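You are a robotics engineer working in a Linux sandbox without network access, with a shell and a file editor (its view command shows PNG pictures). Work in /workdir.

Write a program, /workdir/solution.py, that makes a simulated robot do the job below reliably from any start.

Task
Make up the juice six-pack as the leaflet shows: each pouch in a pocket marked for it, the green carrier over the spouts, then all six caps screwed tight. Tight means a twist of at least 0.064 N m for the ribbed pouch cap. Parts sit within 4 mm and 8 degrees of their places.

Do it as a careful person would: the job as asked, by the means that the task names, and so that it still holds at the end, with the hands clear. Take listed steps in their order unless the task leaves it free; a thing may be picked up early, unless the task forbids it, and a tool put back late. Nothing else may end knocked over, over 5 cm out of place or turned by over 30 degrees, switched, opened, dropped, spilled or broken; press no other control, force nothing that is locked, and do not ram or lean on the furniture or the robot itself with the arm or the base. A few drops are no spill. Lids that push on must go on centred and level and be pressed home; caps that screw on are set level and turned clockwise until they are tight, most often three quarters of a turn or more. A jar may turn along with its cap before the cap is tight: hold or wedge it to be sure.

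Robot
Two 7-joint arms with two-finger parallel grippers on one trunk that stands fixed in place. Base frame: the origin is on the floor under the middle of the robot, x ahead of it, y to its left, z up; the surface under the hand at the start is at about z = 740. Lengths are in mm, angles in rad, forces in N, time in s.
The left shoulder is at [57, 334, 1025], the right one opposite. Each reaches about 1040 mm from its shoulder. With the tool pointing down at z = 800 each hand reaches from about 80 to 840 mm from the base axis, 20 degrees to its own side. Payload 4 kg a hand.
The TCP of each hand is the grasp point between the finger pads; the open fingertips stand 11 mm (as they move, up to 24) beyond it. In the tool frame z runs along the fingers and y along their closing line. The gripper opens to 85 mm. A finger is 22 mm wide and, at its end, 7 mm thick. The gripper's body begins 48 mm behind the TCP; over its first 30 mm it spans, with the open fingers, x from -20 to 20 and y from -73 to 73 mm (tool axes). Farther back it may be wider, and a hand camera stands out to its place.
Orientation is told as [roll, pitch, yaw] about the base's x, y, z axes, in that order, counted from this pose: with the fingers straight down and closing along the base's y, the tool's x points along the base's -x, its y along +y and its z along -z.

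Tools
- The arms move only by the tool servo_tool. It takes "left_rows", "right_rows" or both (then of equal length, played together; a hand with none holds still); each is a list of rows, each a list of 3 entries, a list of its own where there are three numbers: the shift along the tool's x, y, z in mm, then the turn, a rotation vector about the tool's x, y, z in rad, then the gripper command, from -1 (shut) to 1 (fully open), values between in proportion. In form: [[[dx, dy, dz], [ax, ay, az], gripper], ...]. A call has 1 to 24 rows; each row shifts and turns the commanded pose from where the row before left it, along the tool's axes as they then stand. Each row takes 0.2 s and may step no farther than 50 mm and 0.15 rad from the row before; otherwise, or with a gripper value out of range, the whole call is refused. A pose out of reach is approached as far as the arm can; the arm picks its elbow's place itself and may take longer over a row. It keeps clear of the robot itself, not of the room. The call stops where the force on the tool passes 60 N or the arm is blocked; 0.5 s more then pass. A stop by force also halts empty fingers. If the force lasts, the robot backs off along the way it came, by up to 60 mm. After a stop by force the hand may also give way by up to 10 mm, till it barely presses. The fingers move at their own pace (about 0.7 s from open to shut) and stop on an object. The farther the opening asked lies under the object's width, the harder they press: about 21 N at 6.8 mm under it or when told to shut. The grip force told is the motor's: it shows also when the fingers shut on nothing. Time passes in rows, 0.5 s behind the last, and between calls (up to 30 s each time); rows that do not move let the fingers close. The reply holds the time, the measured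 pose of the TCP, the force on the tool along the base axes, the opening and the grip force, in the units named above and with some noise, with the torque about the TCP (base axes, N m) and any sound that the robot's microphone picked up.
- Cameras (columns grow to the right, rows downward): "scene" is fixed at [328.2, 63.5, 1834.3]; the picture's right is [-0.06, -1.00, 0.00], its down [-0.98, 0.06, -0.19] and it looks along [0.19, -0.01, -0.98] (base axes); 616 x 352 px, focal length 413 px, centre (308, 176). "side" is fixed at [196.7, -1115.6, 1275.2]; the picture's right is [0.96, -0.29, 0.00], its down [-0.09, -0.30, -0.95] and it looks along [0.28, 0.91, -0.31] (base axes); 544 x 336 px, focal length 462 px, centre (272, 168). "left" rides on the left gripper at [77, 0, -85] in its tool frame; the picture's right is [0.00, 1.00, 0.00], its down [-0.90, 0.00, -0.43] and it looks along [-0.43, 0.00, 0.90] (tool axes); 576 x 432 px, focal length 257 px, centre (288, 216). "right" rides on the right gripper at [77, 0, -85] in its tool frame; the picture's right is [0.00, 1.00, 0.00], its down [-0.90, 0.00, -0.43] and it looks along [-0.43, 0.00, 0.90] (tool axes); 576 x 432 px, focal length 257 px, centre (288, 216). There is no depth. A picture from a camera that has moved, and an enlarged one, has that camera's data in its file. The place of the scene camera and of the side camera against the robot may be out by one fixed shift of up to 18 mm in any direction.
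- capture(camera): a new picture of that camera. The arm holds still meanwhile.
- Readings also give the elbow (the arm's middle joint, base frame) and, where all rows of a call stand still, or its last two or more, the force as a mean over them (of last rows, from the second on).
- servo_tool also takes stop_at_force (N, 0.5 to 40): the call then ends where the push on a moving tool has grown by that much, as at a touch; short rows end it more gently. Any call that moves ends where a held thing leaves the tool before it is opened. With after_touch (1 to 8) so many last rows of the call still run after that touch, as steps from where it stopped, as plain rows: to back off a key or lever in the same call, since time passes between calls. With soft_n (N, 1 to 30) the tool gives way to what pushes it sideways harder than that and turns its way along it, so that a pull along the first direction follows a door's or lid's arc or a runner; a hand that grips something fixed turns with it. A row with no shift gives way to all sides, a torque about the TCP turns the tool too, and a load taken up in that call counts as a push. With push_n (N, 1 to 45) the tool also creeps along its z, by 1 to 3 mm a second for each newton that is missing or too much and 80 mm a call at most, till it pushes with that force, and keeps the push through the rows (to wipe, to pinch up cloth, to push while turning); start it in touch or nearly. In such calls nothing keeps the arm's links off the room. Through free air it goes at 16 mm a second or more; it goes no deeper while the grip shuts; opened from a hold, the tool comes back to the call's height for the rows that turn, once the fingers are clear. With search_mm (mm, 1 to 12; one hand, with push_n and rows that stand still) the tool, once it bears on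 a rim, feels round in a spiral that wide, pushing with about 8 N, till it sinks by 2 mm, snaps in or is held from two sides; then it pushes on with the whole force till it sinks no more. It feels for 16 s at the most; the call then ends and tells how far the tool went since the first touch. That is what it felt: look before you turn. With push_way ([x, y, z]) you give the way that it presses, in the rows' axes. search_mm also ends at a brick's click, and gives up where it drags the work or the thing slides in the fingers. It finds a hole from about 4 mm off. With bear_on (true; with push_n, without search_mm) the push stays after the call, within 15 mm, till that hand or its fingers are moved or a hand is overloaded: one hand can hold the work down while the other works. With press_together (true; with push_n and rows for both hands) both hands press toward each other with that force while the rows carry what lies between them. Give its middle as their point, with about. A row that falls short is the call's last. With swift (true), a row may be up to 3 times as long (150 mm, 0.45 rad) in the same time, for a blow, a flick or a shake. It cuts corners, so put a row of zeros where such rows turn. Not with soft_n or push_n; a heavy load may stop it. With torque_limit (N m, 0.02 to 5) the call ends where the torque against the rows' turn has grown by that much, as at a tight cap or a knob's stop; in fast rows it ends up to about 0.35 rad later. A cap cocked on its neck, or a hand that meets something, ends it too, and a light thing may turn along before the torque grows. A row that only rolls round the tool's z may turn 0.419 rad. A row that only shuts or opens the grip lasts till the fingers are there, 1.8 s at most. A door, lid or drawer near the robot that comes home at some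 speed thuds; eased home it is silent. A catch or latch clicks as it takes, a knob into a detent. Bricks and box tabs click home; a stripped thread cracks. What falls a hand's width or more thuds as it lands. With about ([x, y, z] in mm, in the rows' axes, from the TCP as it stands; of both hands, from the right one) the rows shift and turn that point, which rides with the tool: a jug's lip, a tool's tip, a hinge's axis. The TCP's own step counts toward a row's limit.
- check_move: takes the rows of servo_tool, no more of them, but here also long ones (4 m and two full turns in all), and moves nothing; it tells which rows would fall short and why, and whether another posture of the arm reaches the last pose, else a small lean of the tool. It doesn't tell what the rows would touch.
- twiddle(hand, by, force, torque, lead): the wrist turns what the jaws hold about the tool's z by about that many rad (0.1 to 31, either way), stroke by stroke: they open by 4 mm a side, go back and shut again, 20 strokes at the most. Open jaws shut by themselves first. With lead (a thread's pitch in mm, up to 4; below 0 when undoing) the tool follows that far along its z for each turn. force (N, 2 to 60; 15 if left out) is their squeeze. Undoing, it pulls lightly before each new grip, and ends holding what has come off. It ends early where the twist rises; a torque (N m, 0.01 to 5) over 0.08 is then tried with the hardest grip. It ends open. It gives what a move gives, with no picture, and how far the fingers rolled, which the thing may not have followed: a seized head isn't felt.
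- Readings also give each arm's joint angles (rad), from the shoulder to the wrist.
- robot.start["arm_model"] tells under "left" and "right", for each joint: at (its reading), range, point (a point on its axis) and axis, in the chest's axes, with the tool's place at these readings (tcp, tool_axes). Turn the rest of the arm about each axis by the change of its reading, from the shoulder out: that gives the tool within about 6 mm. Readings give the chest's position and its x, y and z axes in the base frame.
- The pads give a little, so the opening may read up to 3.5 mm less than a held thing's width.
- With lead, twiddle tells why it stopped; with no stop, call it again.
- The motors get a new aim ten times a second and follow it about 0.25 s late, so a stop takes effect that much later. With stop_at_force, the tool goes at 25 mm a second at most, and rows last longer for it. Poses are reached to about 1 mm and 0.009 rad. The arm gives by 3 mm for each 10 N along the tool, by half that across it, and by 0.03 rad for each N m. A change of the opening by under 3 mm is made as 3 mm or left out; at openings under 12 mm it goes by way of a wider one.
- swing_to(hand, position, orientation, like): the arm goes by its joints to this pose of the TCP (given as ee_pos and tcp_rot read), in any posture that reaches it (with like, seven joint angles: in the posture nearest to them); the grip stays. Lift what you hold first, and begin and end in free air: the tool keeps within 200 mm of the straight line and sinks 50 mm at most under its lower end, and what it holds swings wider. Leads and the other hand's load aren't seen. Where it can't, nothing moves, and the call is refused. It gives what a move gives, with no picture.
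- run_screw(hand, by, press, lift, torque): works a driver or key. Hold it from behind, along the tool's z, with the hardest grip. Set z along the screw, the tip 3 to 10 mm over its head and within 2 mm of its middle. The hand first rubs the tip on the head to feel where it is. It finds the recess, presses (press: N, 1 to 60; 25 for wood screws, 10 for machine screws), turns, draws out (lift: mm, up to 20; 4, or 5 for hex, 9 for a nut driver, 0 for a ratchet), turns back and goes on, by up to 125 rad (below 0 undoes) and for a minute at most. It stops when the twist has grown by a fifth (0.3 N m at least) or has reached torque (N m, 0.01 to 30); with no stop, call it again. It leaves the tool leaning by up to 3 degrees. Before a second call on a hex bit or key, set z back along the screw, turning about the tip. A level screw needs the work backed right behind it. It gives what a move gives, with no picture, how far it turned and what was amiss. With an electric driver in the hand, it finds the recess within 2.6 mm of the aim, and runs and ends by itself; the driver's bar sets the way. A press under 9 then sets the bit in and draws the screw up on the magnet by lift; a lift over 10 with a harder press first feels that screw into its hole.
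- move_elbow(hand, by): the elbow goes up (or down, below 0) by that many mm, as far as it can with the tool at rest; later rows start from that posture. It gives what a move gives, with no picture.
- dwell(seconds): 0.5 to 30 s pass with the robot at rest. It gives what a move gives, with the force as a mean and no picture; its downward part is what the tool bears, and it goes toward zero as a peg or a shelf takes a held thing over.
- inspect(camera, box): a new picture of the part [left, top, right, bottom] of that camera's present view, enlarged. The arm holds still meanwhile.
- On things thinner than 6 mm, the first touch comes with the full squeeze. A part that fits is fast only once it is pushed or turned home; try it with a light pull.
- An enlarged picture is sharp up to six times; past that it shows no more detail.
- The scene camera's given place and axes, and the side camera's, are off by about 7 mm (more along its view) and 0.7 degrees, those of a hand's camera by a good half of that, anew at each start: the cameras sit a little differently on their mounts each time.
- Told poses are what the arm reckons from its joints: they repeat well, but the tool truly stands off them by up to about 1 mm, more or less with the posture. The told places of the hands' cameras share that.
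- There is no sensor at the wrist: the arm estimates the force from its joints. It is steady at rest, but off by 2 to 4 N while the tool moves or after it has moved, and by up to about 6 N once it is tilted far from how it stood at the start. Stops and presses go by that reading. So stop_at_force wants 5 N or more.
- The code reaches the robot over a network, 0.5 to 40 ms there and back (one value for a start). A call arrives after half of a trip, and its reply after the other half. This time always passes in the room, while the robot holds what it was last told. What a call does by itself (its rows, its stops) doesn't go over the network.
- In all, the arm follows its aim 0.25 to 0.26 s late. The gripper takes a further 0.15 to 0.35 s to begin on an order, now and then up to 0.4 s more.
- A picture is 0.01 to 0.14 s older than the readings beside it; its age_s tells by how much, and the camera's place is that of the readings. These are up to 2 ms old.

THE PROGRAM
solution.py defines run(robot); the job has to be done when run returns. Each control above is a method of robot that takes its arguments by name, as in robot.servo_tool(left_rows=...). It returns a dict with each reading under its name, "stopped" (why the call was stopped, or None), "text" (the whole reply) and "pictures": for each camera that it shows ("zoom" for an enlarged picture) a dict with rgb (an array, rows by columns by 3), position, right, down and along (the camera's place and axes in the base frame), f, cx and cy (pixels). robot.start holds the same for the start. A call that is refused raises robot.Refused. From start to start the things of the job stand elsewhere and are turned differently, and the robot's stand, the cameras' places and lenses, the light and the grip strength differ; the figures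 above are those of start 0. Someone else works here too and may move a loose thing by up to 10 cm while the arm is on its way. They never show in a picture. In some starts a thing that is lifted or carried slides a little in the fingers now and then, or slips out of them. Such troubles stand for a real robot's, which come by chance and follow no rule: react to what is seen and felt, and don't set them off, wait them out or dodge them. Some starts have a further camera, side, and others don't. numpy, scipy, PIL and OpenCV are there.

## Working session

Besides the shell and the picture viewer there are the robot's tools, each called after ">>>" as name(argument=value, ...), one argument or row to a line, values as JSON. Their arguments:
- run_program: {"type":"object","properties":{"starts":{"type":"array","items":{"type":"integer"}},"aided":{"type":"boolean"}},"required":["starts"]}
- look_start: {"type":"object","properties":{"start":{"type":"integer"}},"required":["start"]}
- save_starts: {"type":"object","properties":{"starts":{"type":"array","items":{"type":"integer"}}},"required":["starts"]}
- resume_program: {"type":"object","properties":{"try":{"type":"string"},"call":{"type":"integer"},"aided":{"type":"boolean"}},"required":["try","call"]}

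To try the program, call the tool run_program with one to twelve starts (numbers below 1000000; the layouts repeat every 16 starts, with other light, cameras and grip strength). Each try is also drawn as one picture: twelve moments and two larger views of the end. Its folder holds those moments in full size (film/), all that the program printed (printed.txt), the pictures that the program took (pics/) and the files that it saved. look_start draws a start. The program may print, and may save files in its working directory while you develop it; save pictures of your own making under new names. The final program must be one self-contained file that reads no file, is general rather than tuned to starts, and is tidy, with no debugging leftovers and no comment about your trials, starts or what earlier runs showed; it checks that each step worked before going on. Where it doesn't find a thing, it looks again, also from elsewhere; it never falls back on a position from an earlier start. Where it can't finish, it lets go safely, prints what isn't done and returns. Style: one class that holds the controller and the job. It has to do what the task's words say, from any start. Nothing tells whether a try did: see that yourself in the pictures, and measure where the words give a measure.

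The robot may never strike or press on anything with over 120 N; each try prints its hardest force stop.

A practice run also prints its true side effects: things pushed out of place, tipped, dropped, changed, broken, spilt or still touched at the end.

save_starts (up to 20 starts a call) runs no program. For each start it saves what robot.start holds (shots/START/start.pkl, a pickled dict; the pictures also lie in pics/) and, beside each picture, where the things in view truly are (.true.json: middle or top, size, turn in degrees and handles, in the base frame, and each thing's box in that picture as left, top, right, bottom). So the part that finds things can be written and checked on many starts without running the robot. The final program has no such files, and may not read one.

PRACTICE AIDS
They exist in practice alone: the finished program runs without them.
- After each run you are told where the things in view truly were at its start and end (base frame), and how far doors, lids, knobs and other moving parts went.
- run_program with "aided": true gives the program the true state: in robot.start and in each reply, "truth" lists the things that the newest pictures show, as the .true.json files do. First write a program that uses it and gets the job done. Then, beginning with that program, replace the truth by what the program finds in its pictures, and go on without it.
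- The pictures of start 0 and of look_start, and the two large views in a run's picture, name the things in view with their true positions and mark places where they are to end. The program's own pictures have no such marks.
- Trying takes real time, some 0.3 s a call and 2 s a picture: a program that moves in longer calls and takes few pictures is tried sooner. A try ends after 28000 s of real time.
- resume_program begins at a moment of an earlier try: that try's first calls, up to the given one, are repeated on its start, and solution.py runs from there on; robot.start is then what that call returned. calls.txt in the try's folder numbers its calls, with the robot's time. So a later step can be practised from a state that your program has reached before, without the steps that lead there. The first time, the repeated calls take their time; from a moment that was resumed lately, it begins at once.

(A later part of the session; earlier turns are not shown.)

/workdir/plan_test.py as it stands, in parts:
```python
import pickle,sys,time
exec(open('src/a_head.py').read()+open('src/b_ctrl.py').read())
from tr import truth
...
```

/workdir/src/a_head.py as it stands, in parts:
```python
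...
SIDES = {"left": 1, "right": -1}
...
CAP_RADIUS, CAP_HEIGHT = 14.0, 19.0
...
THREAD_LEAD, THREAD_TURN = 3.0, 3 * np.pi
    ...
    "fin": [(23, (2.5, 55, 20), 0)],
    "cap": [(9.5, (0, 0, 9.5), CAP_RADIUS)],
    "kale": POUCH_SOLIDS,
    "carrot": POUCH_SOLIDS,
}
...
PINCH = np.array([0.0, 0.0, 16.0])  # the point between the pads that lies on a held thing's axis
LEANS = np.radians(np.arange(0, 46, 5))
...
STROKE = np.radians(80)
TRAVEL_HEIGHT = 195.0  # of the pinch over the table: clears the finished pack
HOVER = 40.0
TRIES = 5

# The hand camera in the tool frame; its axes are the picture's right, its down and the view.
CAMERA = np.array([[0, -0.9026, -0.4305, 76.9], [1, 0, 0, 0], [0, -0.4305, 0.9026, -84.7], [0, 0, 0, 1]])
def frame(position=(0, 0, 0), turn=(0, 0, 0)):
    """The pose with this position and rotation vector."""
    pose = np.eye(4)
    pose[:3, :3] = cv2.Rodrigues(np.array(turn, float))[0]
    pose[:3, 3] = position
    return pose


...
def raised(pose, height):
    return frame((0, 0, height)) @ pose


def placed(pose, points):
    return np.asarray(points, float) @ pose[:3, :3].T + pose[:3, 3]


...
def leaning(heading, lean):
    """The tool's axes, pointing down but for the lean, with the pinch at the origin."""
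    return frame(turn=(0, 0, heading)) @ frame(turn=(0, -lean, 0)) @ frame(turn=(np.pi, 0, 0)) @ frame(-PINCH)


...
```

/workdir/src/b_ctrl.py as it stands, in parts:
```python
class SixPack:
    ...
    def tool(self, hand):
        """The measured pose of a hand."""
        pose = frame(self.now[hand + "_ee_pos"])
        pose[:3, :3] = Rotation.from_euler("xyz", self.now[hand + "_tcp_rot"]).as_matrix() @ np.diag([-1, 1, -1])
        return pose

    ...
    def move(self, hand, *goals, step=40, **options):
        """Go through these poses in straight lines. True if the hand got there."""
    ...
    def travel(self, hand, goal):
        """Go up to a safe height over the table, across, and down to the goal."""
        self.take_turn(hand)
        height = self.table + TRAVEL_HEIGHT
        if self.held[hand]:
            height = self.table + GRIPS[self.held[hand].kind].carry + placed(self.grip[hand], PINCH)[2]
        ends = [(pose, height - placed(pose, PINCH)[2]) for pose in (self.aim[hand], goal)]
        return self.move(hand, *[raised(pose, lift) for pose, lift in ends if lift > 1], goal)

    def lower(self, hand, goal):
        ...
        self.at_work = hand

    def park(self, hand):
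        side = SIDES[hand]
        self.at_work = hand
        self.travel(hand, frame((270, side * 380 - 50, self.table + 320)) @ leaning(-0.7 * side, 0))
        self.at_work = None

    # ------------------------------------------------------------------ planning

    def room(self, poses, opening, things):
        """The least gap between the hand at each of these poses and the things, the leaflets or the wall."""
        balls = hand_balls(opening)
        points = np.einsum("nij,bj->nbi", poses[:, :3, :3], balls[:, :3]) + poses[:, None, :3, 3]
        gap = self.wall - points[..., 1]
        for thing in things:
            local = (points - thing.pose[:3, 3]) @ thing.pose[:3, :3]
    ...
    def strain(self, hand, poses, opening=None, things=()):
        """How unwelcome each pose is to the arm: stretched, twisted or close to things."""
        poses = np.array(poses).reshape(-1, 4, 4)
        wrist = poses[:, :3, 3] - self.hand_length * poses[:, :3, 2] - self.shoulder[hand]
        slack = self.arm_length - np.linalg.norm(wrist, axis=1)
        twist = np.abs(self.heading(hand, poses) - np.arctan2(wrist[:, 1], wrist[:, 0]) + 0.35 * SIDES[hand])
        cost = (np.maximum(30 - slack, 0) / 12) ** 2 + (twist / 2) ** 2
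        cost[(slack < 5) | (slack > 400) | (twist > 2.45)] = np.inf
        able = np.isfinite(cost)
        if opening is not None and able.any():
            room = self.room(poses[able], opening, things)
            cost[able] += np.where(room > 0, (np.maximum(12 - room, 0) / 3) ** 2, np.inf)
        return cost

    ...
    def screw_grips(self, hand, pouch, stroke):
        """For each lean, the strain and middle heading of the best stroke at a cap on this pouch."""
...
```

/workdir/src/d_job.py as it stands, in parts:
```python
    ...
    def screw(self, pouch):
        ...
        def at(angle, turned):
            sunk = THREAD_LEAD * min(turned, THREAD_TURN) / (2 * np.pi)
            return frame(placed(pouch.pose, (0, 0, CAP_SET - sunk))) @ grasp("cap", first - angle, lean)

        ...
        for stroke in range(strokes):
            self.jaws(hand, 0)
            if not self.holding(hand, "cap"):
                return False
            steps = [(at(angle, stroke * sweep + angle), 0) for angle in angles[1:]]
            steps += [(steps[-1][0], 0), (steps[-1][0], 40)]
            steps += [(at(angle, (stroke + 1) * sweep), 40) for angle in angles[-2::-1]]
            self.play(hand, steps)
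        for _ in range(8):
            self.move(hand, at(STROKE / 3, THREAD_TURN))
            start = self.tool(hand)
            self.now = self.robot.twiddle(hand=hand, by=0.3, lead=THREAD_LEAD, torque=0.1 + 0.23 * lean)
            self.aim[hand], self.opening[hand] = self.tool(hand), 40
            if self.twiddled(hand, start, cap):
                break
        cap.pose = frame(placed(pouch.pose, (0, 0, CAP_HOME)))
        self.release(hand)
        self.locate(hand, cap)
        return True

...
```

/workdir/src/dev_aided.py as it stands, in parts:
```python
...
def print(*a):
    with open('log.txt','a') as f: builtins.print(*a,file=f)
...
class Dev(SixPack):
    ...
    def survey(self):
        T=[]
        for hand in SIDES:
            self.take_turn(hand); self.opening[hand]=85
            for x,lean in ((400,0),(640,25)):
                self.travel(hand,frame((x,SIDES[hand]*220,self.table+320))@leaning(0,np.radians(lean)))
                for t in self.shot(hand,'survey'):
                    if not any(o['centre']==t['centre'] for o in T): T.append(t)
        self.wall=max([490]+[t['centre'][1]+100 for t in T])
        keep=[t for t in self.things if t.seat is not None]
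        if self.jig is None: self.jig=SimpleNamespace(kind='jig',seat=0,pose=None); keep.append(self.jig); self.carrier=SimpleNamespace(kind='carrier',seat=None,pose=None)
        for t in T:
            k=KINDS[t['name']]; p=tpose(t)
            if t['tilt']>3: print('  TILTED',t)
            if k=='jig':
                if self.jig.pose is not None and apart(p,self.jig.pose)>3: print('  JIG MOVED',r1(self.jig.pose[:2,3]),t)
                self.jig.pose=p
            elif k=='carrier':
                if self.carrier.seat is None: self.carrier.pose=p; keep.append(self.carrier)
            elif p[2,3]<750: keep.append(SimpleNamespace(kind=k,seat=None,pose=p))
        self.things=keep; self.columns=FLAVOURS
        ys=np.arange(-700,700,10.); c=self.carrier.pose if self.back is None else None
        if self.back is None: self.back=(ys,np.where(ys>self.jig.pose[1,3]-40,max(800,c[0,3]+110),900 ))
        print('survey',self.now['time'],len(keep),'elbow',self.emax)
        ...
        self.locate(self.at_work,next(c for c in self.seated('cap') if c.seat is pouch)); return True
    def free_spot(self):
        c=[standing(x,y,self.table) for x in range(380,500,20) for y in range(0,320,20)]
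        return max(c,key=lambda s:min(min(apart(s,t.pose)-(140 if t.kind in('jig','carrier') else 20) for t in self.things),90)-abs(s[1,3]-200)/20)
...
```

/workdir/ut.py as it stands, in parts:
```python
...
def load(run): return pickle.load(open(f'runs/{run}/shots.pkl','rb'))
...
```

```bash
cd /workdir && python3 - <<'EOF'
import pickle,numpy as np
for i in range(16):
    s=pickle.load(open(f'shots/{i}/start.pkl','rb')); print(i,s['left_joint angles'][6],end='; ')
print()
from scipy.spatial.transform import Rotation as Rot
for run in ('015_start0','015_start6'):
  rows=[l.split() for l in open(f'runs/{run}/arm.txt')]
  for h in('left','right'):
    A=np.array([[float(v) for v in r[1:]] for r in rows if r[0]==h]); sh=np.array([57,334 if h=='left' else -334,1025])
    print(run,h)
    for a in list(A[:7])+list(A[7::14]):
        R=Rot.from_euler('xyz',a[4:7]).as_matrix()@np.diag([-1,1,-1]); w=a[1:4]-309.5*R[:,2]-sh; az=np.arctan2(w[1],w[0]); e=a[7:10]-sh
        print('  t',a[0],'hd',round(np.arctan2(R[0,1],-R[1,1]),2),'az',round(az,2),'off',round(-e[0]*np.sin(az)+e[1]*np.cos(az)),'j',a[[10,11,12,16]])
EOF
```

```text
0 2.532; 1 2.813; 2 2.536; 3 2.704; 4 2.737; 5 2.623; 6 2.47; 7 2.574; 8 2.531; 9 2.477; 10 2.494; 11 2.545; 12 2.532; 13 2.548; 14 2.738; 15 2.47; 
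015_start0 left
  t 3.4 hd -1.92 az -0.1 off 22 j [-0.892  0.073 -1.03   1.765]
  t 6.7 hd -0.7 az -0.02 off -151 j [-1.187 -0.382 -0.737  1.204]
  t 15.5 hd 0.0 az -0.32 off -195 j [-1.826 -0.539 -1.464  0.368]
  t 18.1 hd 0.0 az -0.25 off -190 j [-2.204 -0.707 -1.698  0.44 ]
  t 21.6 hd -0.7 az -0.02 off -170 j [-1.279 -0.417 -0.771  1.276]
  t 167.7 hd 0.01 az -0.0 off -162 j [-2.758 -1.169 -2.026  0.553]
  t 168.4 hd 0.01 az -0.0 off -163 j [-2.758 -1.168 -2.026  0.553]
  t 171.2 hd 0.01 az -0.0 off -166 j [-2.758 -1.222 -2.047  0.576]
  t 196.5 hd -0.7 az -0.35 off -185 j [-2.243 -0.876 -2.215  1.484]
  t 224.9 hd -0.7 az -0.28 off -93 j [-2.662 -1.093 -2.107  0.738]
  t 262.8 hd 0.0 az -0.28 off -112 j [-2.615 -1.148 -2.037  0.091]
  t 310.9 hd -0.88 az -0.46 off -95 j [-2.47  -1.089 -2.101  0.74 ]
  t 337.1 hd -0.7 az -0.32 off -145 j [-2.463 -1.026 -2.08   0.88 ]
  t 380.9 hd -0.0 az -0.32 off -198 j [-1.831 -0.55  -1.459  0.377]
015_start0 right
  t 10.1 hd 1.92 az 0.09 off -21 j [-0.445  0.098 -0.569  1.787]
  t 13.4 hd 0.7 az -0.43 off 25 j [-0.749 -0.185 -0.232  1.23 ]
  t 24.4 hd -0.0 az 0.32 off -44 j [-0.325  0.176 -0.752 -0.445]
  t 26.8 hd -0.0 az 0.25 off -74 j [-0.164  0.436 -0.637 -0.557]
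  t 30.5 hd 0.55 az -0.04 off -138 j [-0.499  0.831 -0.833  0.168]
  t 31.3 hd 0.54 az -0.04 off -137 j [-0.497  0.831 -0.831  0.166]
  t 34.0 hd 0.54 az -0.04 off -137 j [-0.475  0.876 -0.775  0.147]
  t 34.8 hd 0.54 az -0.04 off -137 j [-0.475  0.874 -0.775  0.147]
  t 66.3 hd 0.82 az 0.66 off -92 j [ 0.412  1.005 -0.74  -0.136]
  t 94.5 hd 0.82 az 0.71 off -111 j [ 0.408  0.997 -0.759 -0.274]
  t 120.8 hd 0.73 az 0.23 off -135 j [-0.202  0.841 -0.862  0.063]
  t 145.6 hd 0.65 az 0.32 off -131 j [-0.108  0.819 -0.787 -0.136]
  t 396.7 hd 1.38 az 1.09 off 116 j [-1.744 -0.916 -2.231  0.679]
  t 439.0 hd 0.87 az 0.72 off -110 j [ 0.459  1.229 -1.241 -0.194]
015_start6 left
  t 3.4 hd -1.92 az -0.28 off 27 j [-0.188  0.136 -0.518  1.58 ]
  t 6.8 hd -0.7 az -0.02 off -43 j [-0.414 -0.246 -0.291  0.841]
  t 15.7 hd -0.0 az -0.33 off 33 j [-0.185  0.155 -0.585 -0.408]
  t 18.2 hd 0.0 az -0.25 off 58 j [-0.087  0.412 -0.506 -0.497]
  t 21.8 hd -0.7 az -0.01 off -64 j [-0.609 -0.262 -0.422  0.918]
  t 171.1 hd 0.09 az -0.16 off 71 j [-0.072  0.791 -0.379 -0.562]
  t 171.8 hd 0.09 az -0.16 off 71 j [-0.072  0.791 -0.379 -0.562]
  t 174.5 hd 0.09 az -0.16 off 69 j [-0.051  0.852 -0.342 -0.583]
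  t 200.3 hd -1.05 az -0.71 off 111 j [ 0.358  0.84  -0.588 -0.124]
  t 231.4 hd -0.87 az -0.49 off 78 j [ 0.284  1.056 -0.644  0.168]
  t 263.8 hd 0.18 az -0.65 off 29 j [ 0.581  1.091 -0.246 -0.96 ]
  t 353.3 hd -0.29 az -0.59 off 46 j [ 0.466  1.011 -0.339 -0.483]
  t 430.5 hd -0.87 az -0.45 off 56 j [ 0.304  1.052 -0.48   0.262]
  t 459.9 hd -0.18 az 0.12 off 36 j [-0.41   0.293 -0.356  0.183]
  t 487.4 hd -1.22 az -0.44 off 98 j [ 0.143  0.864 -0.487  0.335]
015_start6 right
  t 10.1 hd 1.92 az 0.04 off 52 j [-1.117 -0.12  -0.99   2.065]
  t 13.4 hd 0.7 az -0.42 off 104 j [-1.503 -0.269 -0.759  1.484]
  t 24.4 hd -0.0 az 0.32 off 220 j [-1.847 -0.639 -1.354  0.471]
  t 26.9 hd -0.0 az 0.25 off 205 j [-2.19  -0.777 -1.58   0.494]
  t 30.9 hd 0.61 az -0.2 off 187 j [-2.716 -0.744 -2.007  1.733]
  t 31.6 hd 0.61 az -0.2 off 186 j [-2.714 -0.744 -2.007  1.73 ]
  t 34.3 hd 0.62 az -0.21 off 191 j [-2.744 -0.806 -2.053  1.827]
  t 35.1 hd 0.62 az -0.21 off 191 j [-2.744 -0.806 -2.053  1.827]
  t 62.0 hd 0.56 az -0.15 off 198 j [-2.566 -0.698 -1.892  1.592]
  t 94.9 hd 0.49 az 0.61 off 150 j [-2.171 -1.148 -1.874  0.38 ]
  t 118.9 hd 0.49 az 0.38 off 151 j [-2.396 -1.101 -1.862  0.627]
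  t 146.4 hd 0.72 az 0.25 off 234 j [-2.143 -0.86  -1.765  1.395]
```

```bash
cd /workdir && python3 - <<'EOF'
h=open('src/a_head.py').read()
h=h.replace('''    "cap": [(9.5, (0, 0, 9.5), CAP_RADIUS)],
''','''    "cap": [(9.5, (0, 0, 9.5), CAP_RADIUS)],
    "hand": [(200, (0, 0, 210), 90)],
''')
h=h.replace("HOVER = 40.0\n",'''HOVER = 40.0
PARKING = {"left": (450, 340, 330), "right": (420, -560, 330)}  # the height is over the table
ELBOW_UP = [0.0, 0.4, 0.0, 1.3, 0.0, 1.4, 0.0]  # joint angles with the wrist unwound
''')
open('src/a_head.py','w').write(h)
b=open('src/b_ctrl.py').read()
a0=b.index("    def park(self, hand):"); a1=b.index("    # ------------------------------------------------------------------ planning")
b=b[:a0]+'''    def parking(self, hand):
        return raised(frame(PARKING[hand]), self.table)

    def park(self, hand):
        """Swing a hand aside by the joints, which also unwinds its wrist and brings its elbow up."""
        lift = self.table + TRAVEL_HEIGHT + 50 - placed(self.aim[hand], PINCH)[2]
        if lift > 5:
            self.move(hand, raised(self.aim[hand], lift))
        goal = self.parking(hand) @ leaning(0, 0)
        try:
            self.now = self.robot.swing_to(hand=hand, position=goal[:3, 3].tolist(), orientation=[0, 0, np.pi], like=ELBOW_UP)
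            self.aim[hand] = self.tool(hand)
        except self.robot.Refused:
            self.move(hand, goal)
        self.at_work = None

    def tuck_elbow(self, hand):
        if self.now[hand + "_elbow"][1] > self.wall - 95:
            self.now = self.robot.move_elbow(hand=hand, by=40)

'''+b[a1:]
b=b.replace('''        return self.move(hand, *[raised(pose, lift) for pose, lift in ends if lift > 1], goal)
''','''        self.tuck_elbow(hand)
        arrived = self.move(hand, *[raised(pose, lift) for pose, lift in ends if lift > 1], goal)
        self.tuck_elbow(hand)
        return arrived
''')
b=b.replace("(slack > 400)","(slack > 460)")
b=b.replace('''            room = self.room(poses[able], opening, things)
''','''            idle = [SimpleNamespace(kind="hand", pose=self.parking(other)) for other in SIDES if other != hand]
            room = self.room(poses[able], opening, list(things) + idle)
''')
open('src/b_ctrl.py','w').write(b)
j=open('src/d_job.py').read()
j=j.replace('''        for _ in range(8):
            self.move(hand, at(STROKE / 3, THREAD_TURN))
            start = self.tool(hand)
''','''        cost, headings = self.screw_grips(hand, pouch, STROKE / 4)
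        best = np.argmin(cost + 10 * LEANS)
        lean, first = LEANS[best], headings[best] + STROKE / 8
        for _ in range(3):
            self.move(hand, at(0, THREAD_TURN))
            start = self.tool(hand)
''')
open('src/d_job.py','w').write(j)
d=open('src/dev_aided.py').read()
d=d.replace("""    def free_spot(self):""","""    def tuck_elbow(self,hand):
        e=self.now[hand+'_elbow']; super().tuck_elbow(hand)
        if e[1]>self.wall-95: print('  tuck',e,self.now[hand+'_elbow'],self.wall)
    def park(self,hand):
        t=self.now['time']; super().park(hand)
        if t<20 or self.now['stopped']: print('  park',hand,t,self.now['time'],self.now[hand+'_joint angles'],self.now['stopped'])
    def free_spot(self):""")
d=d.replace("self.travel(hand,frame((x,SIDES[hand]*220,self.table+320))@leaning(0,np.radians(lean)))","self.travel(hand,frame((x,SIDES[hand]*220,self.table+320))@leaning(0,np.radians(lean)))").replace("((400,0),(640,25))","((440,0),(640,25))")
open('src/dev_aided.py','w').write(d)
EOF
cat src/a_head.py src/b_ctrl.py src/d_job.py src/dev_aided.py > solution.py && python3 -c "import solution"
```

```text
(no output)
```

>>> run_program(
  starts=[3,4,5,7,8,9,10,11,12,13,14,15],
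  aided=true,
)

```text
start 3: the program ran to its end; ended at 391 s after 266 calls; force stops 0; side effects: none; picture: runs/016_start3/film.png
truly, at the start (base frame, mm): pouch jig middle [602.0, 74.0, 762.0], turned -91.0 degrees; uncapped kale pouch middle [577.0, -261.0, 806.0], turned -88.0 degrees; uncapped kale pouch middle [647.0, -262.0, 806.0], turned -93.0 degrees; uncapped kale pouch middle [717.0, -263.0, 806.0], turned -90.0 degrees; uncapped carrot pouch middle [578.0, -141.0, 806.0], turned -94.0 degrees; uncapped carrot pouch middle [648.0, -142.0, 806.0], turned -89.0 degrees; uncapped carrot pouch middle [718.0, -143.0, 806.0], turned -91.0 degrees; pouch carrier middle [690.0, 314.0, 761.0], turned -89.0 degrees; ribbed pouch cap middle [434.0, 184.0, 749.0], turned 111.0 degrees; ribbed pouch cap middle [439.0, 314.0, 749.0], turned 56.0 degrees; ribbed pouch cap middle [748.0, 182.0, 749.0], turned 120.0 degrees; ribbed pouch cap middle [501.0, 241.0, 749.0], turned 13.0 degrees; ribbed pouch cap middle [447.0, 480.0, 749.0], turned 107.0 degrees; ribbed pouch cap middle [558.0, 250.0, 749.0], turned -87.0 degrees; pouch tray middle [648.0, -202.0, 748.0], turned -91.0 degrees
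truly, at the end (base frame, mm): pouch jig middle [602.0, 74.0, 762.0], turned -91.0 degrees; uncapped kale pouch middle [555.0, 128.0, 816.0], turned -90.0 degrees; uncapped kale pouch middle [613.0, 128.0, 816.0], turned -91.0 degrees; uncapped kale pouch middle [670.0, 126.0, 816.0], turned -91.0 degrees; uncapped carrot pouch middle [552.0, 22.0, 816.0], turned -91.0 degrees; uncapped carrot pouch middle [610.0, 21.0, 816.0], turned -93.0 degrees; uncapped carrot pouch middle [669.0, 20.0, 816.0], turned -94.0 degrees; pouch carrier middle [612.0, 73.0, 881.0], turned -91.0 degrees; ribbed pouch cap middle [669.0, 20.0, 873.0], turned -82.0 degrees; ribbed pouch cap middle [610.0, 21.0, 878.0], turned 26.0 degrees; ribbed pouch cap middle [552.0, 22.0, 878.0], turned 150.0 degrees; ribbed pouch cap middle [555.0, 128.0, 878.0], turned -7.0 degrees; ribbed pouch cap middle [613.0, 128.0, 878.0], turned 66.0 degrees; ribbed pouch cap middle [670.0, 126.0, 878.0], turned -97.0 degrees; cheese potato middle [525.0, -594.0, 764.0], turned -177.0 degrees; cheese potato middle [525.0, -508.0, 764.0], turned 176.0 degrees

start 4: the program ran to its end; ended at 387 s after 258 calls; force stops 0; side effects: none; picture: runs/016_start4/film.png
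truly, at the start (base frame, mm): pouch jig middle [672.0, 87.0, 762.0], turned 83.0 degrees; uncapped kale pouch middle [573.0, -253.0, 806.0], turned -93.0 degrees; uncapped kale pouch middle [642.0, -260.0, 806.0], turned -98.0 degrees; uncapped kale pouch middle [712.0, -267.0, 806.0], turned -95.0 degrees; uncapped carrot pouch middle [585.0, -133.0, 806.0], turned -99.0 degrees; uncapped carrot pouch middle [655.0, -140.0, 806.0], turned -94.0 degrees; uncapped carrot pouch middle [724.0, -148.0, 806.0], turned -96.0 degrees; pouch carrier middle [736.0, 310.0, 761.0], turned -87.0 degrees; ribbed pouch cap middle [439.0, 181.0, 749.0], turned -137.0 degrees; ribbed pouch cap middle [496.0, 290.0, 749.0], turned -104.0 degrees; ribbed pouch cap middle [556.0, 270.0, 749.0], turned -42.0 degrees; ribbed pouch cap middle [504.0, 118.0, 749.0], turned -139.0 degrees; ribbed pouch cap middle [713.0, 433.0, 749.0], turned 73.0 degrees; ribbed pouch cap middle [600.0, 410.0, 749.0], turned 55.0 degrees; pouch tray middle [649.0, -200.0, 748.0], turned -96.0 degrees
truly, at the end (base frame, mm): pouch jig middle [672.0, 87.0, 762.0], turned 83.0 degrees; uncapped kale pouch middle [599.0, 43.0, 816.0], turned -97.0 degrees; uncapped kale pouch middle [657.0, 36.0, 816.0], turned -97.0 degrees; uncapped kale pouch middle [713.0, 30.0, 816.0], turned -100.0 degrees; uncapped carrot pouch middle [613.0, 148.0, 816.0], turned -97.0 degrees; uncapped carrot pouch middle [668.0, 142.0, 816.0], turned -98.0 degrees; uncapped carrot pouch middle [727.0, 133.0, 816.0], turned -96.0 degrees; pouch carrier middle [664.0, 88.0, 881.0], turned -97.0 degrees; ribbed pouch cap middle [668.0, 142.0, 878.0], turned -137.0 degrees; ribbed pouch cap middle [613.0, 148.0, 878.0], turned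 -114.0 degrees; ribbed pouch cap middle [657.0, 36.0, 878.0], turned -62.0 degrees; ribbed pouch cap middle [599.0, 43.0, 878.0], turned -120.0 degrees; ribbed pouch cap middle [727.0, 133.0, 878.0], turned 53.0 degrees; ribbed pouch cap middle [713.0, 30.0, 873.0], turned -158.0 degrees; cheese potato middle [575.0, -594.0, 764.0], turned -177.0 degrees; cheese potato middle [575.0, -508.0, 764.0], turned 176.0 degrees

start 5: the program ran to its end; ended at 411 s after 273 calls; force stops 0; side effects: none; picture: runs/016_start5/film.png
truly, at the start (base frame, mm): pouch jig middle [636.0, 48.0, 762.0], turned -79.0 degrees; uncapped kale pouch middle [607.0, -299.0, 806.0], turned -87.0 degrees; uncapped kale pouch middle [677.0, -299.0, 806.0], turned -92.0 degrees; uncapped kale pouch middle [747.0, -300.0, 806.0], turned -89.0 degrees; uncapped carrot pouch middle [607.0, -179.0, 806.0], turned -93.0 degrees; uncapped carrot pouch middle [677.0, -179.0, 806.0], turned -88.0 degrees; uncapped carrot pouch middle [747.0, -180.0, 806.0], turned -90.0 degrees; pouch carrier middle [745.0, 332.0, 761.0], turned -95.0 degrees; ribbed pouch cap middle [516.0, 332.0, 749.0], turned -174.0 degrees; ribbed pouch cap middle [463.0, 1.0, 749.0], turned -10.0 degrees; ribbed pouch cap middle [566.0, 303.0, 749.0], turned -4.0 degrees; ribbed pouch cap middle [443.0, 70.0, 749.0], turned 45.0 degrees; ribbed pouch cap middle [614.0, 399.0, 749.0], turned 106.0 degrees; ribbed pouch cap middle [433.0, 229.0, 749.0], turned 170.0 degrees; cheese potato middle [575.0, -644.0, 764.0], turned -177.0 degrees; cheese potato middle [575.0, -558.0, 764.0], turned 176.0 degrees
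truly, at the end (base frame, mm): pouch jig middle [636.0, 48.0, 762.0], turned -79.0 degrees; uncapped kale pouch middle [578.0, 91.0, 816.0], turned -79.0 degrees; uncapped kale pouch middle [635.0, 101.0, 816.0], turned -79.0 degrees; uncapped kale pouch middle [693.0, 113.0, 816.0], turned -84.0 degrees; uncapped carrot pouch middle [598.0, -14.0, 816.0], turned -79.0 degrees; uncapped carrot pouch middle [656.0, -2.0, 816.0], turned -79.0 degrees; uncapped carrot pouch middle [713.0, 10.0, 816.0], turned -79.0 degrees; pouch carrier middle [645.0, 50.0, 881.0], turned -78.0 degrees; ribbed pouch cap middle [598.0, -14.0, 878.0], turned 160.0 degrees; ribbed pouch cap middle [693.0, 113.0, 873.0], turned -175.0 degrees; ribbed pouch cap middle [578.0, 91.0, 878.0], turned -34.0 degrees; ribbed pouch cap middle [656.0, -2.0, 878.0], turned 25.0 degrees; ribbed pouch cap middle [713.0, 10.0, 878.0], turned 86.0 degrees; ribbed pouch cap middle [635.0, 101.0, 878.0], turned 150.0 degrees; cheese potato middle [575.0, -558.0, 764.0], turned 176.0 degrees; cheese potato middle [573.0, -476.0, 764.0], turned 1.0 degrees

start 7: the program ran to its end; ended at 423 s after 282 calls; force stops 0; side effects: none; picture: runs/016_start7/film.png
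truly, at the start (base frame, mm): pouch jig middle [609.0, 31.0, 762.0], turned 84.0 degrees; uncapped kale pouch middle [504.0, -321.0, 806.0], turned -87.0 degrees; uncapped kale pouch middle [574.0, -322.0, 806.0], turned -92.0 degrees; uncapped kale pouch middle [644.0, -322.0, 806.0], turned -89.0 degrees; uncapped carrot pouch middle [505.0, -201.0, 806.0], turned -93.0 degrees; uncapped carrot pouch middle [575.0, -202.0, 806.0], turned -88.0 degrees; uncapped carrot pouch middle [645.0, -202.0, 806.0], turned -90.0 degrees; pouch carrier middle [687.0, 244.0, 761.0], turned -91.0 degrees; ribbed pouch cap middle [526.0, 424.0, 749.0], turned 111.0 degrees; ribbed pouch cap middle [546.0, 367.0, 749.0], turned 60.0 degrees; ribbed pouch cap middle [380.0, -6.0, 749.0], turned 170.0 degrees; ribbed pouch cap middle [356.0, 314.0, 749.0], turned -79.0 degrees; ribbed pouch cap middle [747.0, 63.0, 749.0], turned -174.0 degrees; ribbed pouch cap middle [391.0, 148.0, 749.0], turned 52.0 degrees; pouch tray middle [575.0, -262.0, 748.0], turned -90.0 degrees; cheese potato middle [523.0, -476.0, 764.0], turned 1.0 degrees
truly, at the end (base frame, mm): pouch jig middle [609.0, 31.0, 762.0], turned 84.0 degrees; uncapped kale pouch middle [535.0, -14.0, 816.0], turned -96.0 degrees; uncapped kale pouch middle [595.0, -22.0, 816.0], turned -96.0 degrees; uncapped kale pouch middle [652.0, -27.0, 816.0], turned -100.0 degrees; uncapped carrot pouch middle [548.0, 90.0, 816.0], turned -96.0 degrees; uncapped carrot pouch middle [606.0, 85.0, 816.0], turned -96.0 degrees; uncapped carrot pouch middle [663.0, 78.0, 816.0], turned -97.0 degrees; pouch carrier middle [600.0, 31.0, 881.0], turned -97.0 degrees; ribbed pouch cap middle [652.0, -27.0, 873.0], turned -113.0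 degrees; ribbed pouch cap middle [548.0, 90.0, 878.0], turned 29.0 degrees; ribbed pouch cap middle [595.0, -22.0, 878.0], turned -170.0 degrees; ribbed pouch cap middle [535.0, -14.0, 878.0], turned -119.0 degrees; ribbed pouch cap middle [606.0, 85.0, 878.0], turned 166.0 degrees; ribbed pouch cap middle [663.0, 78.0, 878.0], turned 62.0 degrees; cheese potato middle [525.0, -558.0, 764.0], turned 176.0 degrees; cheese potato middle [523.0, -476.0, 764.0], turned 1.0 degrees

start 8: the program ran to its end; ended at 397 s after 259 calls; force stops 0; side effects: none; picture: runs/016_start8/film.png
truly, at the start (base frame, mm): pouch jig middle [562.0, 159.0, 762.0], turned 177.0 degrees; uncapped kale pouch middle [644.0, -206.0, 806.0], turned -71.0 degrees; uncapped kale pouch middle [711.0, -187.0, 806.0], turned -76.0 degrees; uncapped kale pouch middle [779.0, -168.0, 806.0], turned -73.0 degrees; uncapped carrot pouch middle [611.0, -90.0, 806.0], turned -77.0 degrees; uncapped carrot pouch middle [679.0, -71.0, 806.0], turned -72.0 degrees; uncapped carrot pouch middle [746.0, -52.0, 806.0], turned -74.0 degrees; pouch carrier middle [665.0, 375.0, 761.0], turned 85.0 degrees; ribbed pouch cap middle [501.0, 442.0, 749.0], turned -97.0 degrees; ribbed pouch cap middle [406.0, 104.0, 749.0], turned -120.0 degrees; ribbed pouch cap middle [515.0, 494.0, 749.0], turned -104.0 degrees; ribbed pouch cap middle [363.0, 410.0, 749.0], turned 146.0 degrees; ribbed pouch cap middle [611.0, 545.0, 749.0], turned -5.0 degrees; ribbed pouch cap middle [706.0, 144.0, 749.0], turned -78.0 degrees; cheese potato middle [525.0, -544.0, 764.0], turned -177.0 degrees; cheese potato middle [525.0, -458.0, 764.0], turned 176.0 degrees
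truly, at the end (base frame, mm): pouch jig middle [562.0, 159.0, 762.0], turned 177.0 degrees; uncapped kale pouch middle [612.0, 88.0, 816.0], turned -3.0 degrees; uncapped kale pouch middle [613.0, 147.0, 816.0], turned -7.0 degrees; uncapped kale pouch middle [617.0, 204.0, 816.0], turned -4.0 degrees; uncapped carrot pouch middle [506.0, 94.0, 816.0], turned -3.0 degrees; uncapped carrot pouch middle [508.0, 152.0, 816.0], turned -3.0 degrees; uncapped carrot pouch middle [511.0, 210.0, 816.0], turned -3.0 degrees; pouch carrier middle [562.0, 148.0, 881.0], turned -3.0 degrees; ribbed pouch cap middle [511.0, 210.0, 878.0], turned -127.0 degrees; ribbed pouch cap middle [508.0, 152.0, 878.0], turned -110.0 degrees; ribbed pouch cap middle [612.0, 88.0, 878.0], turned -164.0 degrees; ribbed pouch cap middle [613.0, 147.0, 873.0], turned -68.0 degrees; ribbed pouch cap middle [617.0, 204.0, 878.0], turned -35.0 degrees; ribbed pouch cap middle [506.0, 94.0, 878.0], turned -128.0 degrees; cheese potato middle [525.0, -544.0, 764.0], turned -177.0 degrees; cheese potato middle [525.0, -458.0, 764.0], turned 176.0 degrees

start 9: the program ran to its end; ended at 404 s after 264 calls; force stops 0; side effects: none; picture: runs/016_start9/film.png
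truly, at the start (base frame, mm): pouch jig middle [632.0, -37.0, 762.0], turned -88.0 degrees; uncapped kale pouch middle [508.0, -380.0, 806.0], turned -87.0 degrees; uncapped kale pouch middle [578.0, -380.0, 806.0], turned -92.0 degrees; uncapped kale pouch middle [648.0, -380.0, 806.0], turned -89.0 degrees; uncapped carrot pouch middle [508.0, -260.0, 806.0], turned -93.0 degrees; uncapped carrot pouch middle [578.0, -260.0, 806.0], turned -88.0 degrees; uncapped carrot pouch middle [648.0, -260.0, 806.0], turned -90.0 degrees; pouch carrier middle [623.0, 269.0, 761.0], turned -85.0 degrees; ribbed pouch cap middle [388.0, 301.0, 749.0], turned -4.0 degrees; ribbed pouch cap middle [351.0, -74.0, 749.0], turned -5.0 degrees; ribbed pouch cap middle [547.0, 137.0, 749.0], turned 81.0 degrees; ribbed pouch cap middle [463.0, 70.0, 749.0], turned -111.0 degrees; ribbed pouch cap middle [403.0, 66.0, 749.0], turned 36.0 degrees; ribbed pouch cap middle [426.0, 200.0, 749.0], turned -33.0 degrees; pouch tray middle [578.0, -320.0, 748.0], turned -90.0 degrees; cheese potato middle [523.0, -525.0, 764.0], turned 1.0 degrees
truly, at the end (base frame, mm): pouch jig middle [632.0, -37.0, 762.0], turned -88.0 degrees; uncapped kale pouch middle [582.0, 14.0, 816.0], turned -88.0 degrees; uncapped kale pouch middle [641.0, 16.0, 816.0], turned -88.0 degrees; uncapped kale pouch middle [698.0, 18.0, 816.0], turned -92.0 degrees; uncapped carrot pouch middle [586.0, -92.0, 816.0], turned -89.0 degrees; uncapped carrot pouch middle [644.0, -91.0, 816.0], turned -87.0 degrees; uncapped carrot pouch middle [701.0, -89.0, 816.0], turned -88.0 degrees; pouch carrier middle [642.0, -38.0, 881.0], turned -89.0 degrees; ribbed pouch cap middle [582.0, 14.0, 878.0], turned -24.0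 degrees; ribbed pouch cap middle [701.0, -89.0, 878.0], turned -27.0 degrees; ribbed pouch cap middle [698.0, 18.0, 873.0], turned -132.0 degrees; ribbed pouch cap middle [641.0, 16.0, 878.0], turned -123.0 degrees; ribbed pouch cap middle [644.0, -91.0, 878.0], turned 6.0 degrees; ribbed pouch cap middle [586.0, -92.0, 878.0], turned -64.0 degrees; cheese potato middle [523.0, -525.0, 764.0], turned 1.0 degrees; cheese potato middle [525.0, -608.0, 764.0], turned 176.0 degrees

start 10: the program ran to its end; ended at 442 s after 295 calls; force stops 0; side effects: none; picture: runs/016_start10/film.png
truly, at the start (base frame, mm): pouch jig middle [636.0, 19.0, 762.0], turned -94.0 degrees; uncapped kale pouch middle [641.0, -306.0, 806.0], turned -85.0 degrees; uncapped kale pouch middle [711.0, -304.0, 806.0], turned -90.0 degrees; uncapped kale pouch middle [781.0, -303.0, 806.0], turned -87.0 degrees; uncapped carrot pouch middle [638.0, -186.0, 806.0], turned -91.0 degrees; uncapped carrot pouch middle [708.0, -184.0, 806.0], turned -86.0 degrees; uncapped carrot pouch middle [778.0, -183.0, 806.0], turned -88.0 degrees; pouch carrier middle [671.0, 308.0, 761.0], turned -104.0 degrees; ribbed pouch cap middle [488.0, 72.0, 749.0], turned 107.0 degrees; ribbed pouch cap middle [434.0, 160.0, 749.0], turned 100.0 degrees; ribbed pouch cap middle [544.0, 319.0, 749.0], turned -95.0 degrees; ribbed pouch cap middle [433.0, -1.0, 749.0], turned -119.0 degrees; ribbed pouch cap middle [373.0, 339.0, 749.0], turned -44.0 degrees; ribbed pouch cap middle [512.0, 200.0, 749.0], turned -164.0 degrees; cheese potato middle [525.0, -644.0, 764.0], turned -177.0 degrees; cheese potato middle [525.0, -558.0, 764.0], turned 176.0 degrees
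truly, at the end (base frame, mm): pouch jig middle [636.0, 19.0, 762.0], turned -94.0 degrees; uncapped kale pouch middle [591.0, 75.0, 816.0], turned -94.0 degrees; uncapped kale pouch middle [648.0, 73.0, 816.0], turned -94.0 degrees; uncapped kale pouch middle [706.0, 66.0, 816.0], turned -96.0 degrees; uncapped carrot pouch middle [584.0, -30.0, 816.0], turned -95.0 degrees; uncapped carrot pouch middle [641.0, -35.0, 816.0], turned -94.0 degrees; uncapped carrot pouch middle [701.0, -38.0, 816.0], turned -97.0 degrees; pouch carrier middle [644.0, 18.0, 881.0], turned -94.0 degrees; ribbed pouch cap middle [641.0, -35.0, 878.0], turned 97.0 degrees; ribbed pouch cap middle [701.0, -38.0, 873.0], turned -93.0 degrees; ribbed pouch cap middle [706.0, 66.0, 878.0], turned -105.0 degrees; ribbed pouch cap middle [648.0, 73.0, 878.0], turned -128.0 degrees; ribbed pouch cap middle [584.0, -30.0, 878.0], turned -72.0 degrees; ribbed pouch cap middle [591.0, 75.0, 878.0], turned -174.0 degrees; cheese potato middle [525.0, -558.0, 764.0], turned 176.0 degrees; cheese potato middle [523.0, -475.0, 764.0], turned 1.0 degrees

start 11: the program ran to its end; ended at 403 s after 259 calls; force stops 0; side effects: none; picture: runs/016_start11/film.png
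truly, at the start (base frame, mm): pouch jig middle [617.0, 39.0, 762.0], turned -25.0 degrees; uncapped kale pouch middle [642.0, -314.0, 806.0], turned -83.0 degrees; uncapped kale pouch middle [712.0, -309.0, 806.0], turned -88.0 degrees; uncapped kale pouch middle [782.0, -304.0, 806.0], turned -85.0 degrees; uncapped carrot pouch middle [634.0, -194.0, 806.0], turned -89.0 degrees; uncapped carrot pouch middle [704.0, -189.0, 806.0], turned -84.0 degrees; uncapped carrot pouch middle [774.0, -184.0, 806.0], turned -86.0 degrees; pouch carrier middle [673.0, 276.0, 761.0], turned -90.0 degrees; ribbed pouch cap middle [385.0, 1.0, 749.0], turned -168.0 degrees; ribbed pouch cap middle [386.0, 335.0, 749.0], turned 64.0 degrees; ribbed pouch cap middle [551.0, 316.0, 749.0], turned -136.0 degrees; ribbed pouch cap middle [546.0, 404.0, 749.0], turned -164.0 degrees; ribbed pouch cap middle [491.0, 253.0, 749.0], turned -170.0 degrees; ribbed pouch cap middle [428.0, 117.0, 749.0], turned 88.0 degrees; cheese potato middle [525.0, -558.0, 764.0], turned 176.0 degrees; cheese potato middle [523.0, -476.0, 764.0], turned 1.0 degrees
truly, at the end (base frame, mm): pouch jig middle [617.0, 39.0, 762.0], turned -25.0 degrees; uncapped kale pouch middle [548.0, 17.0, 816.0], turned -24.0 degrees; uncapped kale pouch middle [573.0, 69.0, 816.0], turned -26.0 degrees; uncapped kale pouch middle [596.0, 122.0, 816.0], turned -25.0 degrees; uncapped carrot pouch middle [644.0, -28.0, 816.0], turned -25.0 degrees; uncapped carrot pouch middle [668.0, 26.0, 816.0], turned -28.0 degrees; uncapped carrot pouch middle [693.0, 77.0, 816.0], turned -25.0 degrees; pouch carrier middle [619.0, 47.0, 881.0], turned 155.0 degrees; ribbed pouch cap middle [548.0, 17.0, 878.0], turned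 -148.0 degrees; ribbed pouch cap middle [596.0, 122.0, 878.0], turned 43.0 degrees; ribbed pouch cap middle [573.0, 69.0, 878.0], turned -167.0 degrees; ribbed pouch cap middle [668.0, 26.0, 873.0], turned -27.0 degrees; ribbed pouch cap middle [693.0, 77.0, 878.0], turned 176.0 degrees; ribbed pouch cap middle [644.0, -28.0, 878.0], turned 88.0 degrees; cheese potato middle [525.0, -558.0, 764.0], turned 176.0 degrees; cheese potato middle [523.0, -476.0, 764.0], turned 1.0 degrees

start 12: the program ran to its end; ended at 407 s after 275 calls; force stops 0; side effects: none; picture: runs/016_start12/film.png
truly, at the start (base frame, mm): pouch jig middle [597.0, 80.0, 762.0], turned -92.0 degrees; uncapped kale pouch middle [528.0, -251.0, 806.0], turned -93.0 degrees; uncapped kale pouch middle [597.0, -258.0, 806.0], turned -98.0 degrees; uncapped kale pouch middle [667.0, -266.0, 806.0], turned -95.0 degrees; uncapped carrot pouch middle [541.0, -131.0, 806.0], turned -99.0 degrees; uncapped carrot pouch middle [610.0, -139.0, 806.0], turned -94.0 degrees; uncapped carrot pouch middle [680.0, -147.0, 806.0], turned -96.0 degrees; pouch carrier middle [687.0, 315.0, 761.0], turned -90.0 degrees; ribbed pouch cap middle [538.0, 300.0, 749.0], turned -112.0 degrees; ribbed pouch cap middle [452.0, -17.0, 749.0], turned -151.0 degrees; ribbed pouch cap middle [550.0, 375.0, 749.0], turned 107.0 degrees; ribbed pouch cap middle [446.0, 316.0, 749.0], turned 143.0 degrees; ribbed pouch cap middle [748.0, 104.0, 749.0], turned -128.0 degrees; ribbed pouch cap middle [430.0, 433.0, 749.0], turned -84.0 degrees; pouch tray middle [604.0, -199.0, 748.0], turned -96.0 degrees; cheese potato middle [523.0, -425.0, 764.0], turned 1.0 degrees
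truly, at the end (base frame, mm): pouch jig middle [597.0, 80.0, 762.0], turned -92.0 degrees; uncapped kale pouch middle [551.0, 134.0, 816.0], turned -92.0 degrees; uncapped kale pouch middle [608.0, 132.0, 816.0], turned -92.0 degrees; uncapped kale pouch middle [666.0, 130.0, 816.0], turned -92.0 degrees; uncapped carrot pouch middle [546.0, 29.0, 816.0], turned -92.0 degrees; uncapped carrot pouch middle [605.0, 27.0, 816.0], turned -92.0 degrees; uncapped carrot pouch middle [663.0, 26.0, 816.0], turned -95.0 degrees; pouch carrier middle [606.0, 80.0, 881.0], turned -92.0 degrees; ribbed pouch cap middle [608.0, 132.0, 878.0], turned -132.0 degrees; ribbed pouch cap middle [546.0, 29.0, 878.0], turned -161.0 degrees; ribbed pouch cap middle [605.0, 27.0, 878.0], turned 77.0 degrees; ribbed pouch cap middle [666.0, 130.0, 878.0], turned 124.0 degrees; ribbed pouch cap middle [663.0, 26.0, 873.0], turned 97.0 degrees; ribbed pouch cap middle [551.0, 134.0, 878.0], turned -114.0 degrees; cheese potato middle [525.0, -594.0, 764.0], turned -177.0 degrees; cheese potato middle [525.0, -508.0, 764.0], turned 176.0 degrees

start 13: the program ran to its end; ended at 406 s after 262 calls; force stops 0; side effects: none; picture: runs/016_start13/film.png
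truly, at the start (base frame, mm): pouch jig middle [678.0, -14.0, 762.0], turned -23.0 degrees; uncapped kale pouch middle [625.0, -379.0, 806.0], turned -80.0 degrees; uncapped kale pouch middle [694.0, -370.0, 806.0], turned -85.0 degrees; uncapped kale pouch middle [764.0, -361.0, 806.0], turned -82.0 degrees; uncapped carrot pouch middle [609.0, -260.0, 806.0], turned -86.0 degrees; uncapped carrot pouch middle [679.0, -251.0, 806.0], turned -81.0 degrees; uncapped carrot pouch middle [748.0, -242.0, 806.0], turned -83.0 degrees; pouch carrier middle [737.0, 215.0, 761.0], turned -90.0 degrees; ribbed pouch cap middle [579.0, 352.0, 749.0], turned -127.0 degrees; ribbed pouch cap middle [428.0, 274.0, 749.0], turned 0.0 degrees; ribbed pouch cap middle [494.0, 50.0, 749.0], turned 19.0 degrees; ribbed pouch cap middle [461.0, 209.0, 749.0], turned -3.0 degrees; ribbed pouch cap middle [445.0, 348.0, 749.0], turned -14.0 degrees; ribbed pouch cap middle [470.0, 117.0, 749.0], turned 34.0 degrees; cheese potato middle [575.0, -694.0, 764.0], turned -177.0 degrees; cheese potato middle [575.0, -608.0, 764.0], turned 176.0 degrees
truly, at the end (base frame, mm): pouch jig middle [678.0, -14.0, 762.0], turned -23.0 degrees; uncapped kale pouch middle [610.0, -38.0, 816.0], turned -22.0 degrees; uncapped kale pouch middle [632.0, 16.0, 816.0], turned -23.0 degrees; uncapped kale pouch middle [657.0, 68.0, 816.0], turned -24.0 degrees; uncapped carrot pouch middle [707.0, -80.0, 816.0], turned -23.0 degrees; uncapped carrot pouch middle [730.0, -25.0, 816.0], turned -27.0 degrees; uncapped carrot pouch middle [752.0, 27.0, 816.0], turned -23.0 degrees; pouch carrier middle [681.0, -6.0, 881.0], turned 157.0 degrees; ribbed pouch cap middle [632.0, 16.0, 878.0], turned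 -157.0 degrees; ribbed pouch cap middle [657.0, 68.0, 878.0], turned -9.0 degrees; ribbed pouch cap middle [752.0, 27.0, 878.0], turned 40.0 degrees; ribbed pouch cap middle [730.0, -25.0, 873.0], turned 174.0 degrees; ribbed pouch cap middle [707.0, -80.0, 878.0], turned -54.0 degrees; ribbed pouch cap middle [610.0, -38.0, 878.0], turned 33.0 degrees; cheese potato middle [573.0, -525.0, 764.0], turned 1.0 degrees; cheese potato middle [575.0, -608.0, 764.0], turned 176.0 degrees

start 14: the program ran to its end; ended at 391 s after 260 calls; force stops 0; side effects: none; picture: runs/016_start14/film.png
truly, at the start (base frame, mm): pouch jig middle [660.0, 64.0, 762.0], turned -92.0 degrees; uncapped kale pouch middle [591.0, -268.0, 806.0], turned -86.0 degrees; uncapped kale pouch middle [661.0, -267.0, 806.0], turned -91.0 degrees; uncapped kale pouch middle [731.0, -266.0, 806.0], turned -88.0 degrees; uncapped carrot pouch middle [589.0, -148.0, 806.0], turned -92.0 degrees; uncapped carrot pouch middle [659.0, -147.0, 806.0], turned -87.0 degrees; uncapped carrot pouch middle [729.0, -146.0, 806.0], turned -89.0 degrees; pouch carrier middle [670.0, 308.0, 761.0], turned -87.0 degrees; ribbed pouch cap middle [496.0, 268.0, 749.0], turned -50.0 degrees; ribbed pouch cap middle [476.0, -33.0, 749.0], turned -142.0 degrees; ribbed pouch cap middle [456.0, 78.0, 749.0], turned -125.0 degrees; ribbed pouch cap middle [416.0, 133.0, 749.0], turned -18.0 degrees; ribbed pouch cap middle [453.0, 344.0, 749.0], turned -135.0 degrees; ribbed pouch cap middle [591.0, 461.0, 749.0], turned 9.0 degrees; pouch tray middle [660.0, -207.0, 748.0], turned -89.0 degrees; cheese potato middle [523.0, -426.0, 764.0], turned 1.0 degrees
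truly, at the end (base frame, mm): pouch jig middle [660.0, 64.0, 762.0], turned -92.0 degrees; uncapped kale pouch middle [614.0, 118.0, 816.0], turned -92.0 degrees; uncapped kale pouch middle [671.0, 118.0, 816.0], turned -92.0 degrees; uncapped kale pouch middle [731.0, 115.0, 816.0], turned -92.0 degrees; uncapped carrot pouch middle [610.0, 12.0, 816.0], turned -93.0 degrees; uncapped carrot pouch middle [668.0, 11.0, 816.0], turned -92.0 degrees; uncapped carrot pouch middle [726.0, 10.0, 816.0], turned -95.0 degrees; pouch carrier middle [669.0, 64.0, 881.0], turned -92.0 degrees; ribbed pouch cap middle [668.0, 11.0, 878.0], turned -71.0 degrees; ribbed pouch cap middle [731.0, 115.0, 878.0], turned -121.0 degrees; ribbed pouch cap middle [726.0, 10.0, 873.0], turned 61.0 degrees; ribbed pouch cap middle [671.0, 118.0, 878.0], turned -9.0 degrees; ribbed pouch cap middle [614.0, 118.0, 878.0], turned -155.0 degrees; ribbed pouch cap middle [611.0, 12.0, 878.0], turned -31.0 degrees; cheese potato middle [525.0, -594.0, 764.0], turned -177.0 degrees; cheese potato middle [525.0, -508.0, 764.0], turned 176.0 degrees

start 15: the program ran to its end; ended at 416 s after 273 calls; force stops 0; side effects: none; picture: runs/016_start15/film.png
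truly, at the start (base frame, mm): pouch jig middle [616.0, 98.0, 762.0], turned -90.0 degrees; uncapped kale pouch middle [605.0, -265.0, 806.0], turned -85.0 degrees; uncapped kale pouch middle [675.0, -262.0, 806.0], turned -90.0 degrees; uncapped kale pouch middle [745.0, -259.0, 806.0], turned -87.0 degrees; uncapped carrot pouch middle [600.0, -145.0, 806.0], turned -91.0 degrees; uncapped carrot pouch middle [670.0, -142.0, 806.0], turned -86.0 degrees; uncapped carrot pouch middle [740.0, -140.0, 806.0], turned -88.0 degrees; pouch carrier middle [643.0, 331.0, 761.0], turned -91.0 degrees; ribbed pouch cap middle [499.0, 361.0, 749.0], turned 62.0 degrees; ribbed pouch cap middle [428.0, 249.0, 749.0], turned 14.0 degrees; ribbed pouch cap middle [459.0, 67.0, 749.0], turned -93.0 degrees; ribbed pouch cap middle [385.0, 430.0, 749.0], turned 49.0 degrees; ribbed pouch cap middle [766.0, 24.0, 749.0], turned -50.0 degrees; ribbed pouch cap middle [366.0, 348.0, 749.0], turned -145.0 degrees; pouch tray middle [672.0, -202.0, 748.0], turned -88.0 degrees; cheese potato middle [523.0, -425.0, 764.0], turned 1.0 degrees
truly, at the end (base frame, mm): pouch jig middle [616.0, 98.0, 762.0], turned -90.0 degrees; uncapped kale pouch middle [567.0, 151.0, 816.0], turned -89.0 degrees; uncapped kale pouch middle [625.0, 151.0, 816.0], turned -90.0 degrees; uncapped kale pouch middle [684.0, 150.0, 816.0], turned -90.0 degrees; uncapped carrot pouch middle [568.0, 45.0, 816.0], turned -90.0 degrees; uncapped carrot pouch middle [625.0, 44.0, 816.0], turned -89.0 degrees; uncapped carrot pouch middle [683.0, 45.0, 816.0], turned -94.0 degrees; pouch carrier middle [626.0, 96.0, 881.0], turned -90.0 degrees; ribbed pouch cap middle [625.0, 151.0, 878.0], turned 41.0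 degrees; ribbed pouch cap middle [683.0, 45.0, 873.0], turned 178.0 degrees; ribbed pouch cap middle [625.0, 44.0, 878.0], turned -93.0 degrees; ribbed pouch cap middle [567.0, 151.0, 878.0], turned 9.0 degrees; ribbed pouch cap middle [568.0, 45.0, 878.0], turned -66.0 degrees; ribbed pouch cap middle [684.0, 150.0, 878.0], turned -165.0 degrees; cheese potato middle [525.0, -594.0, 764.0], turned -177.0 degrees; cheese potato middle [525.0, -508.0, 764.0], turned 176.0 degrees
```

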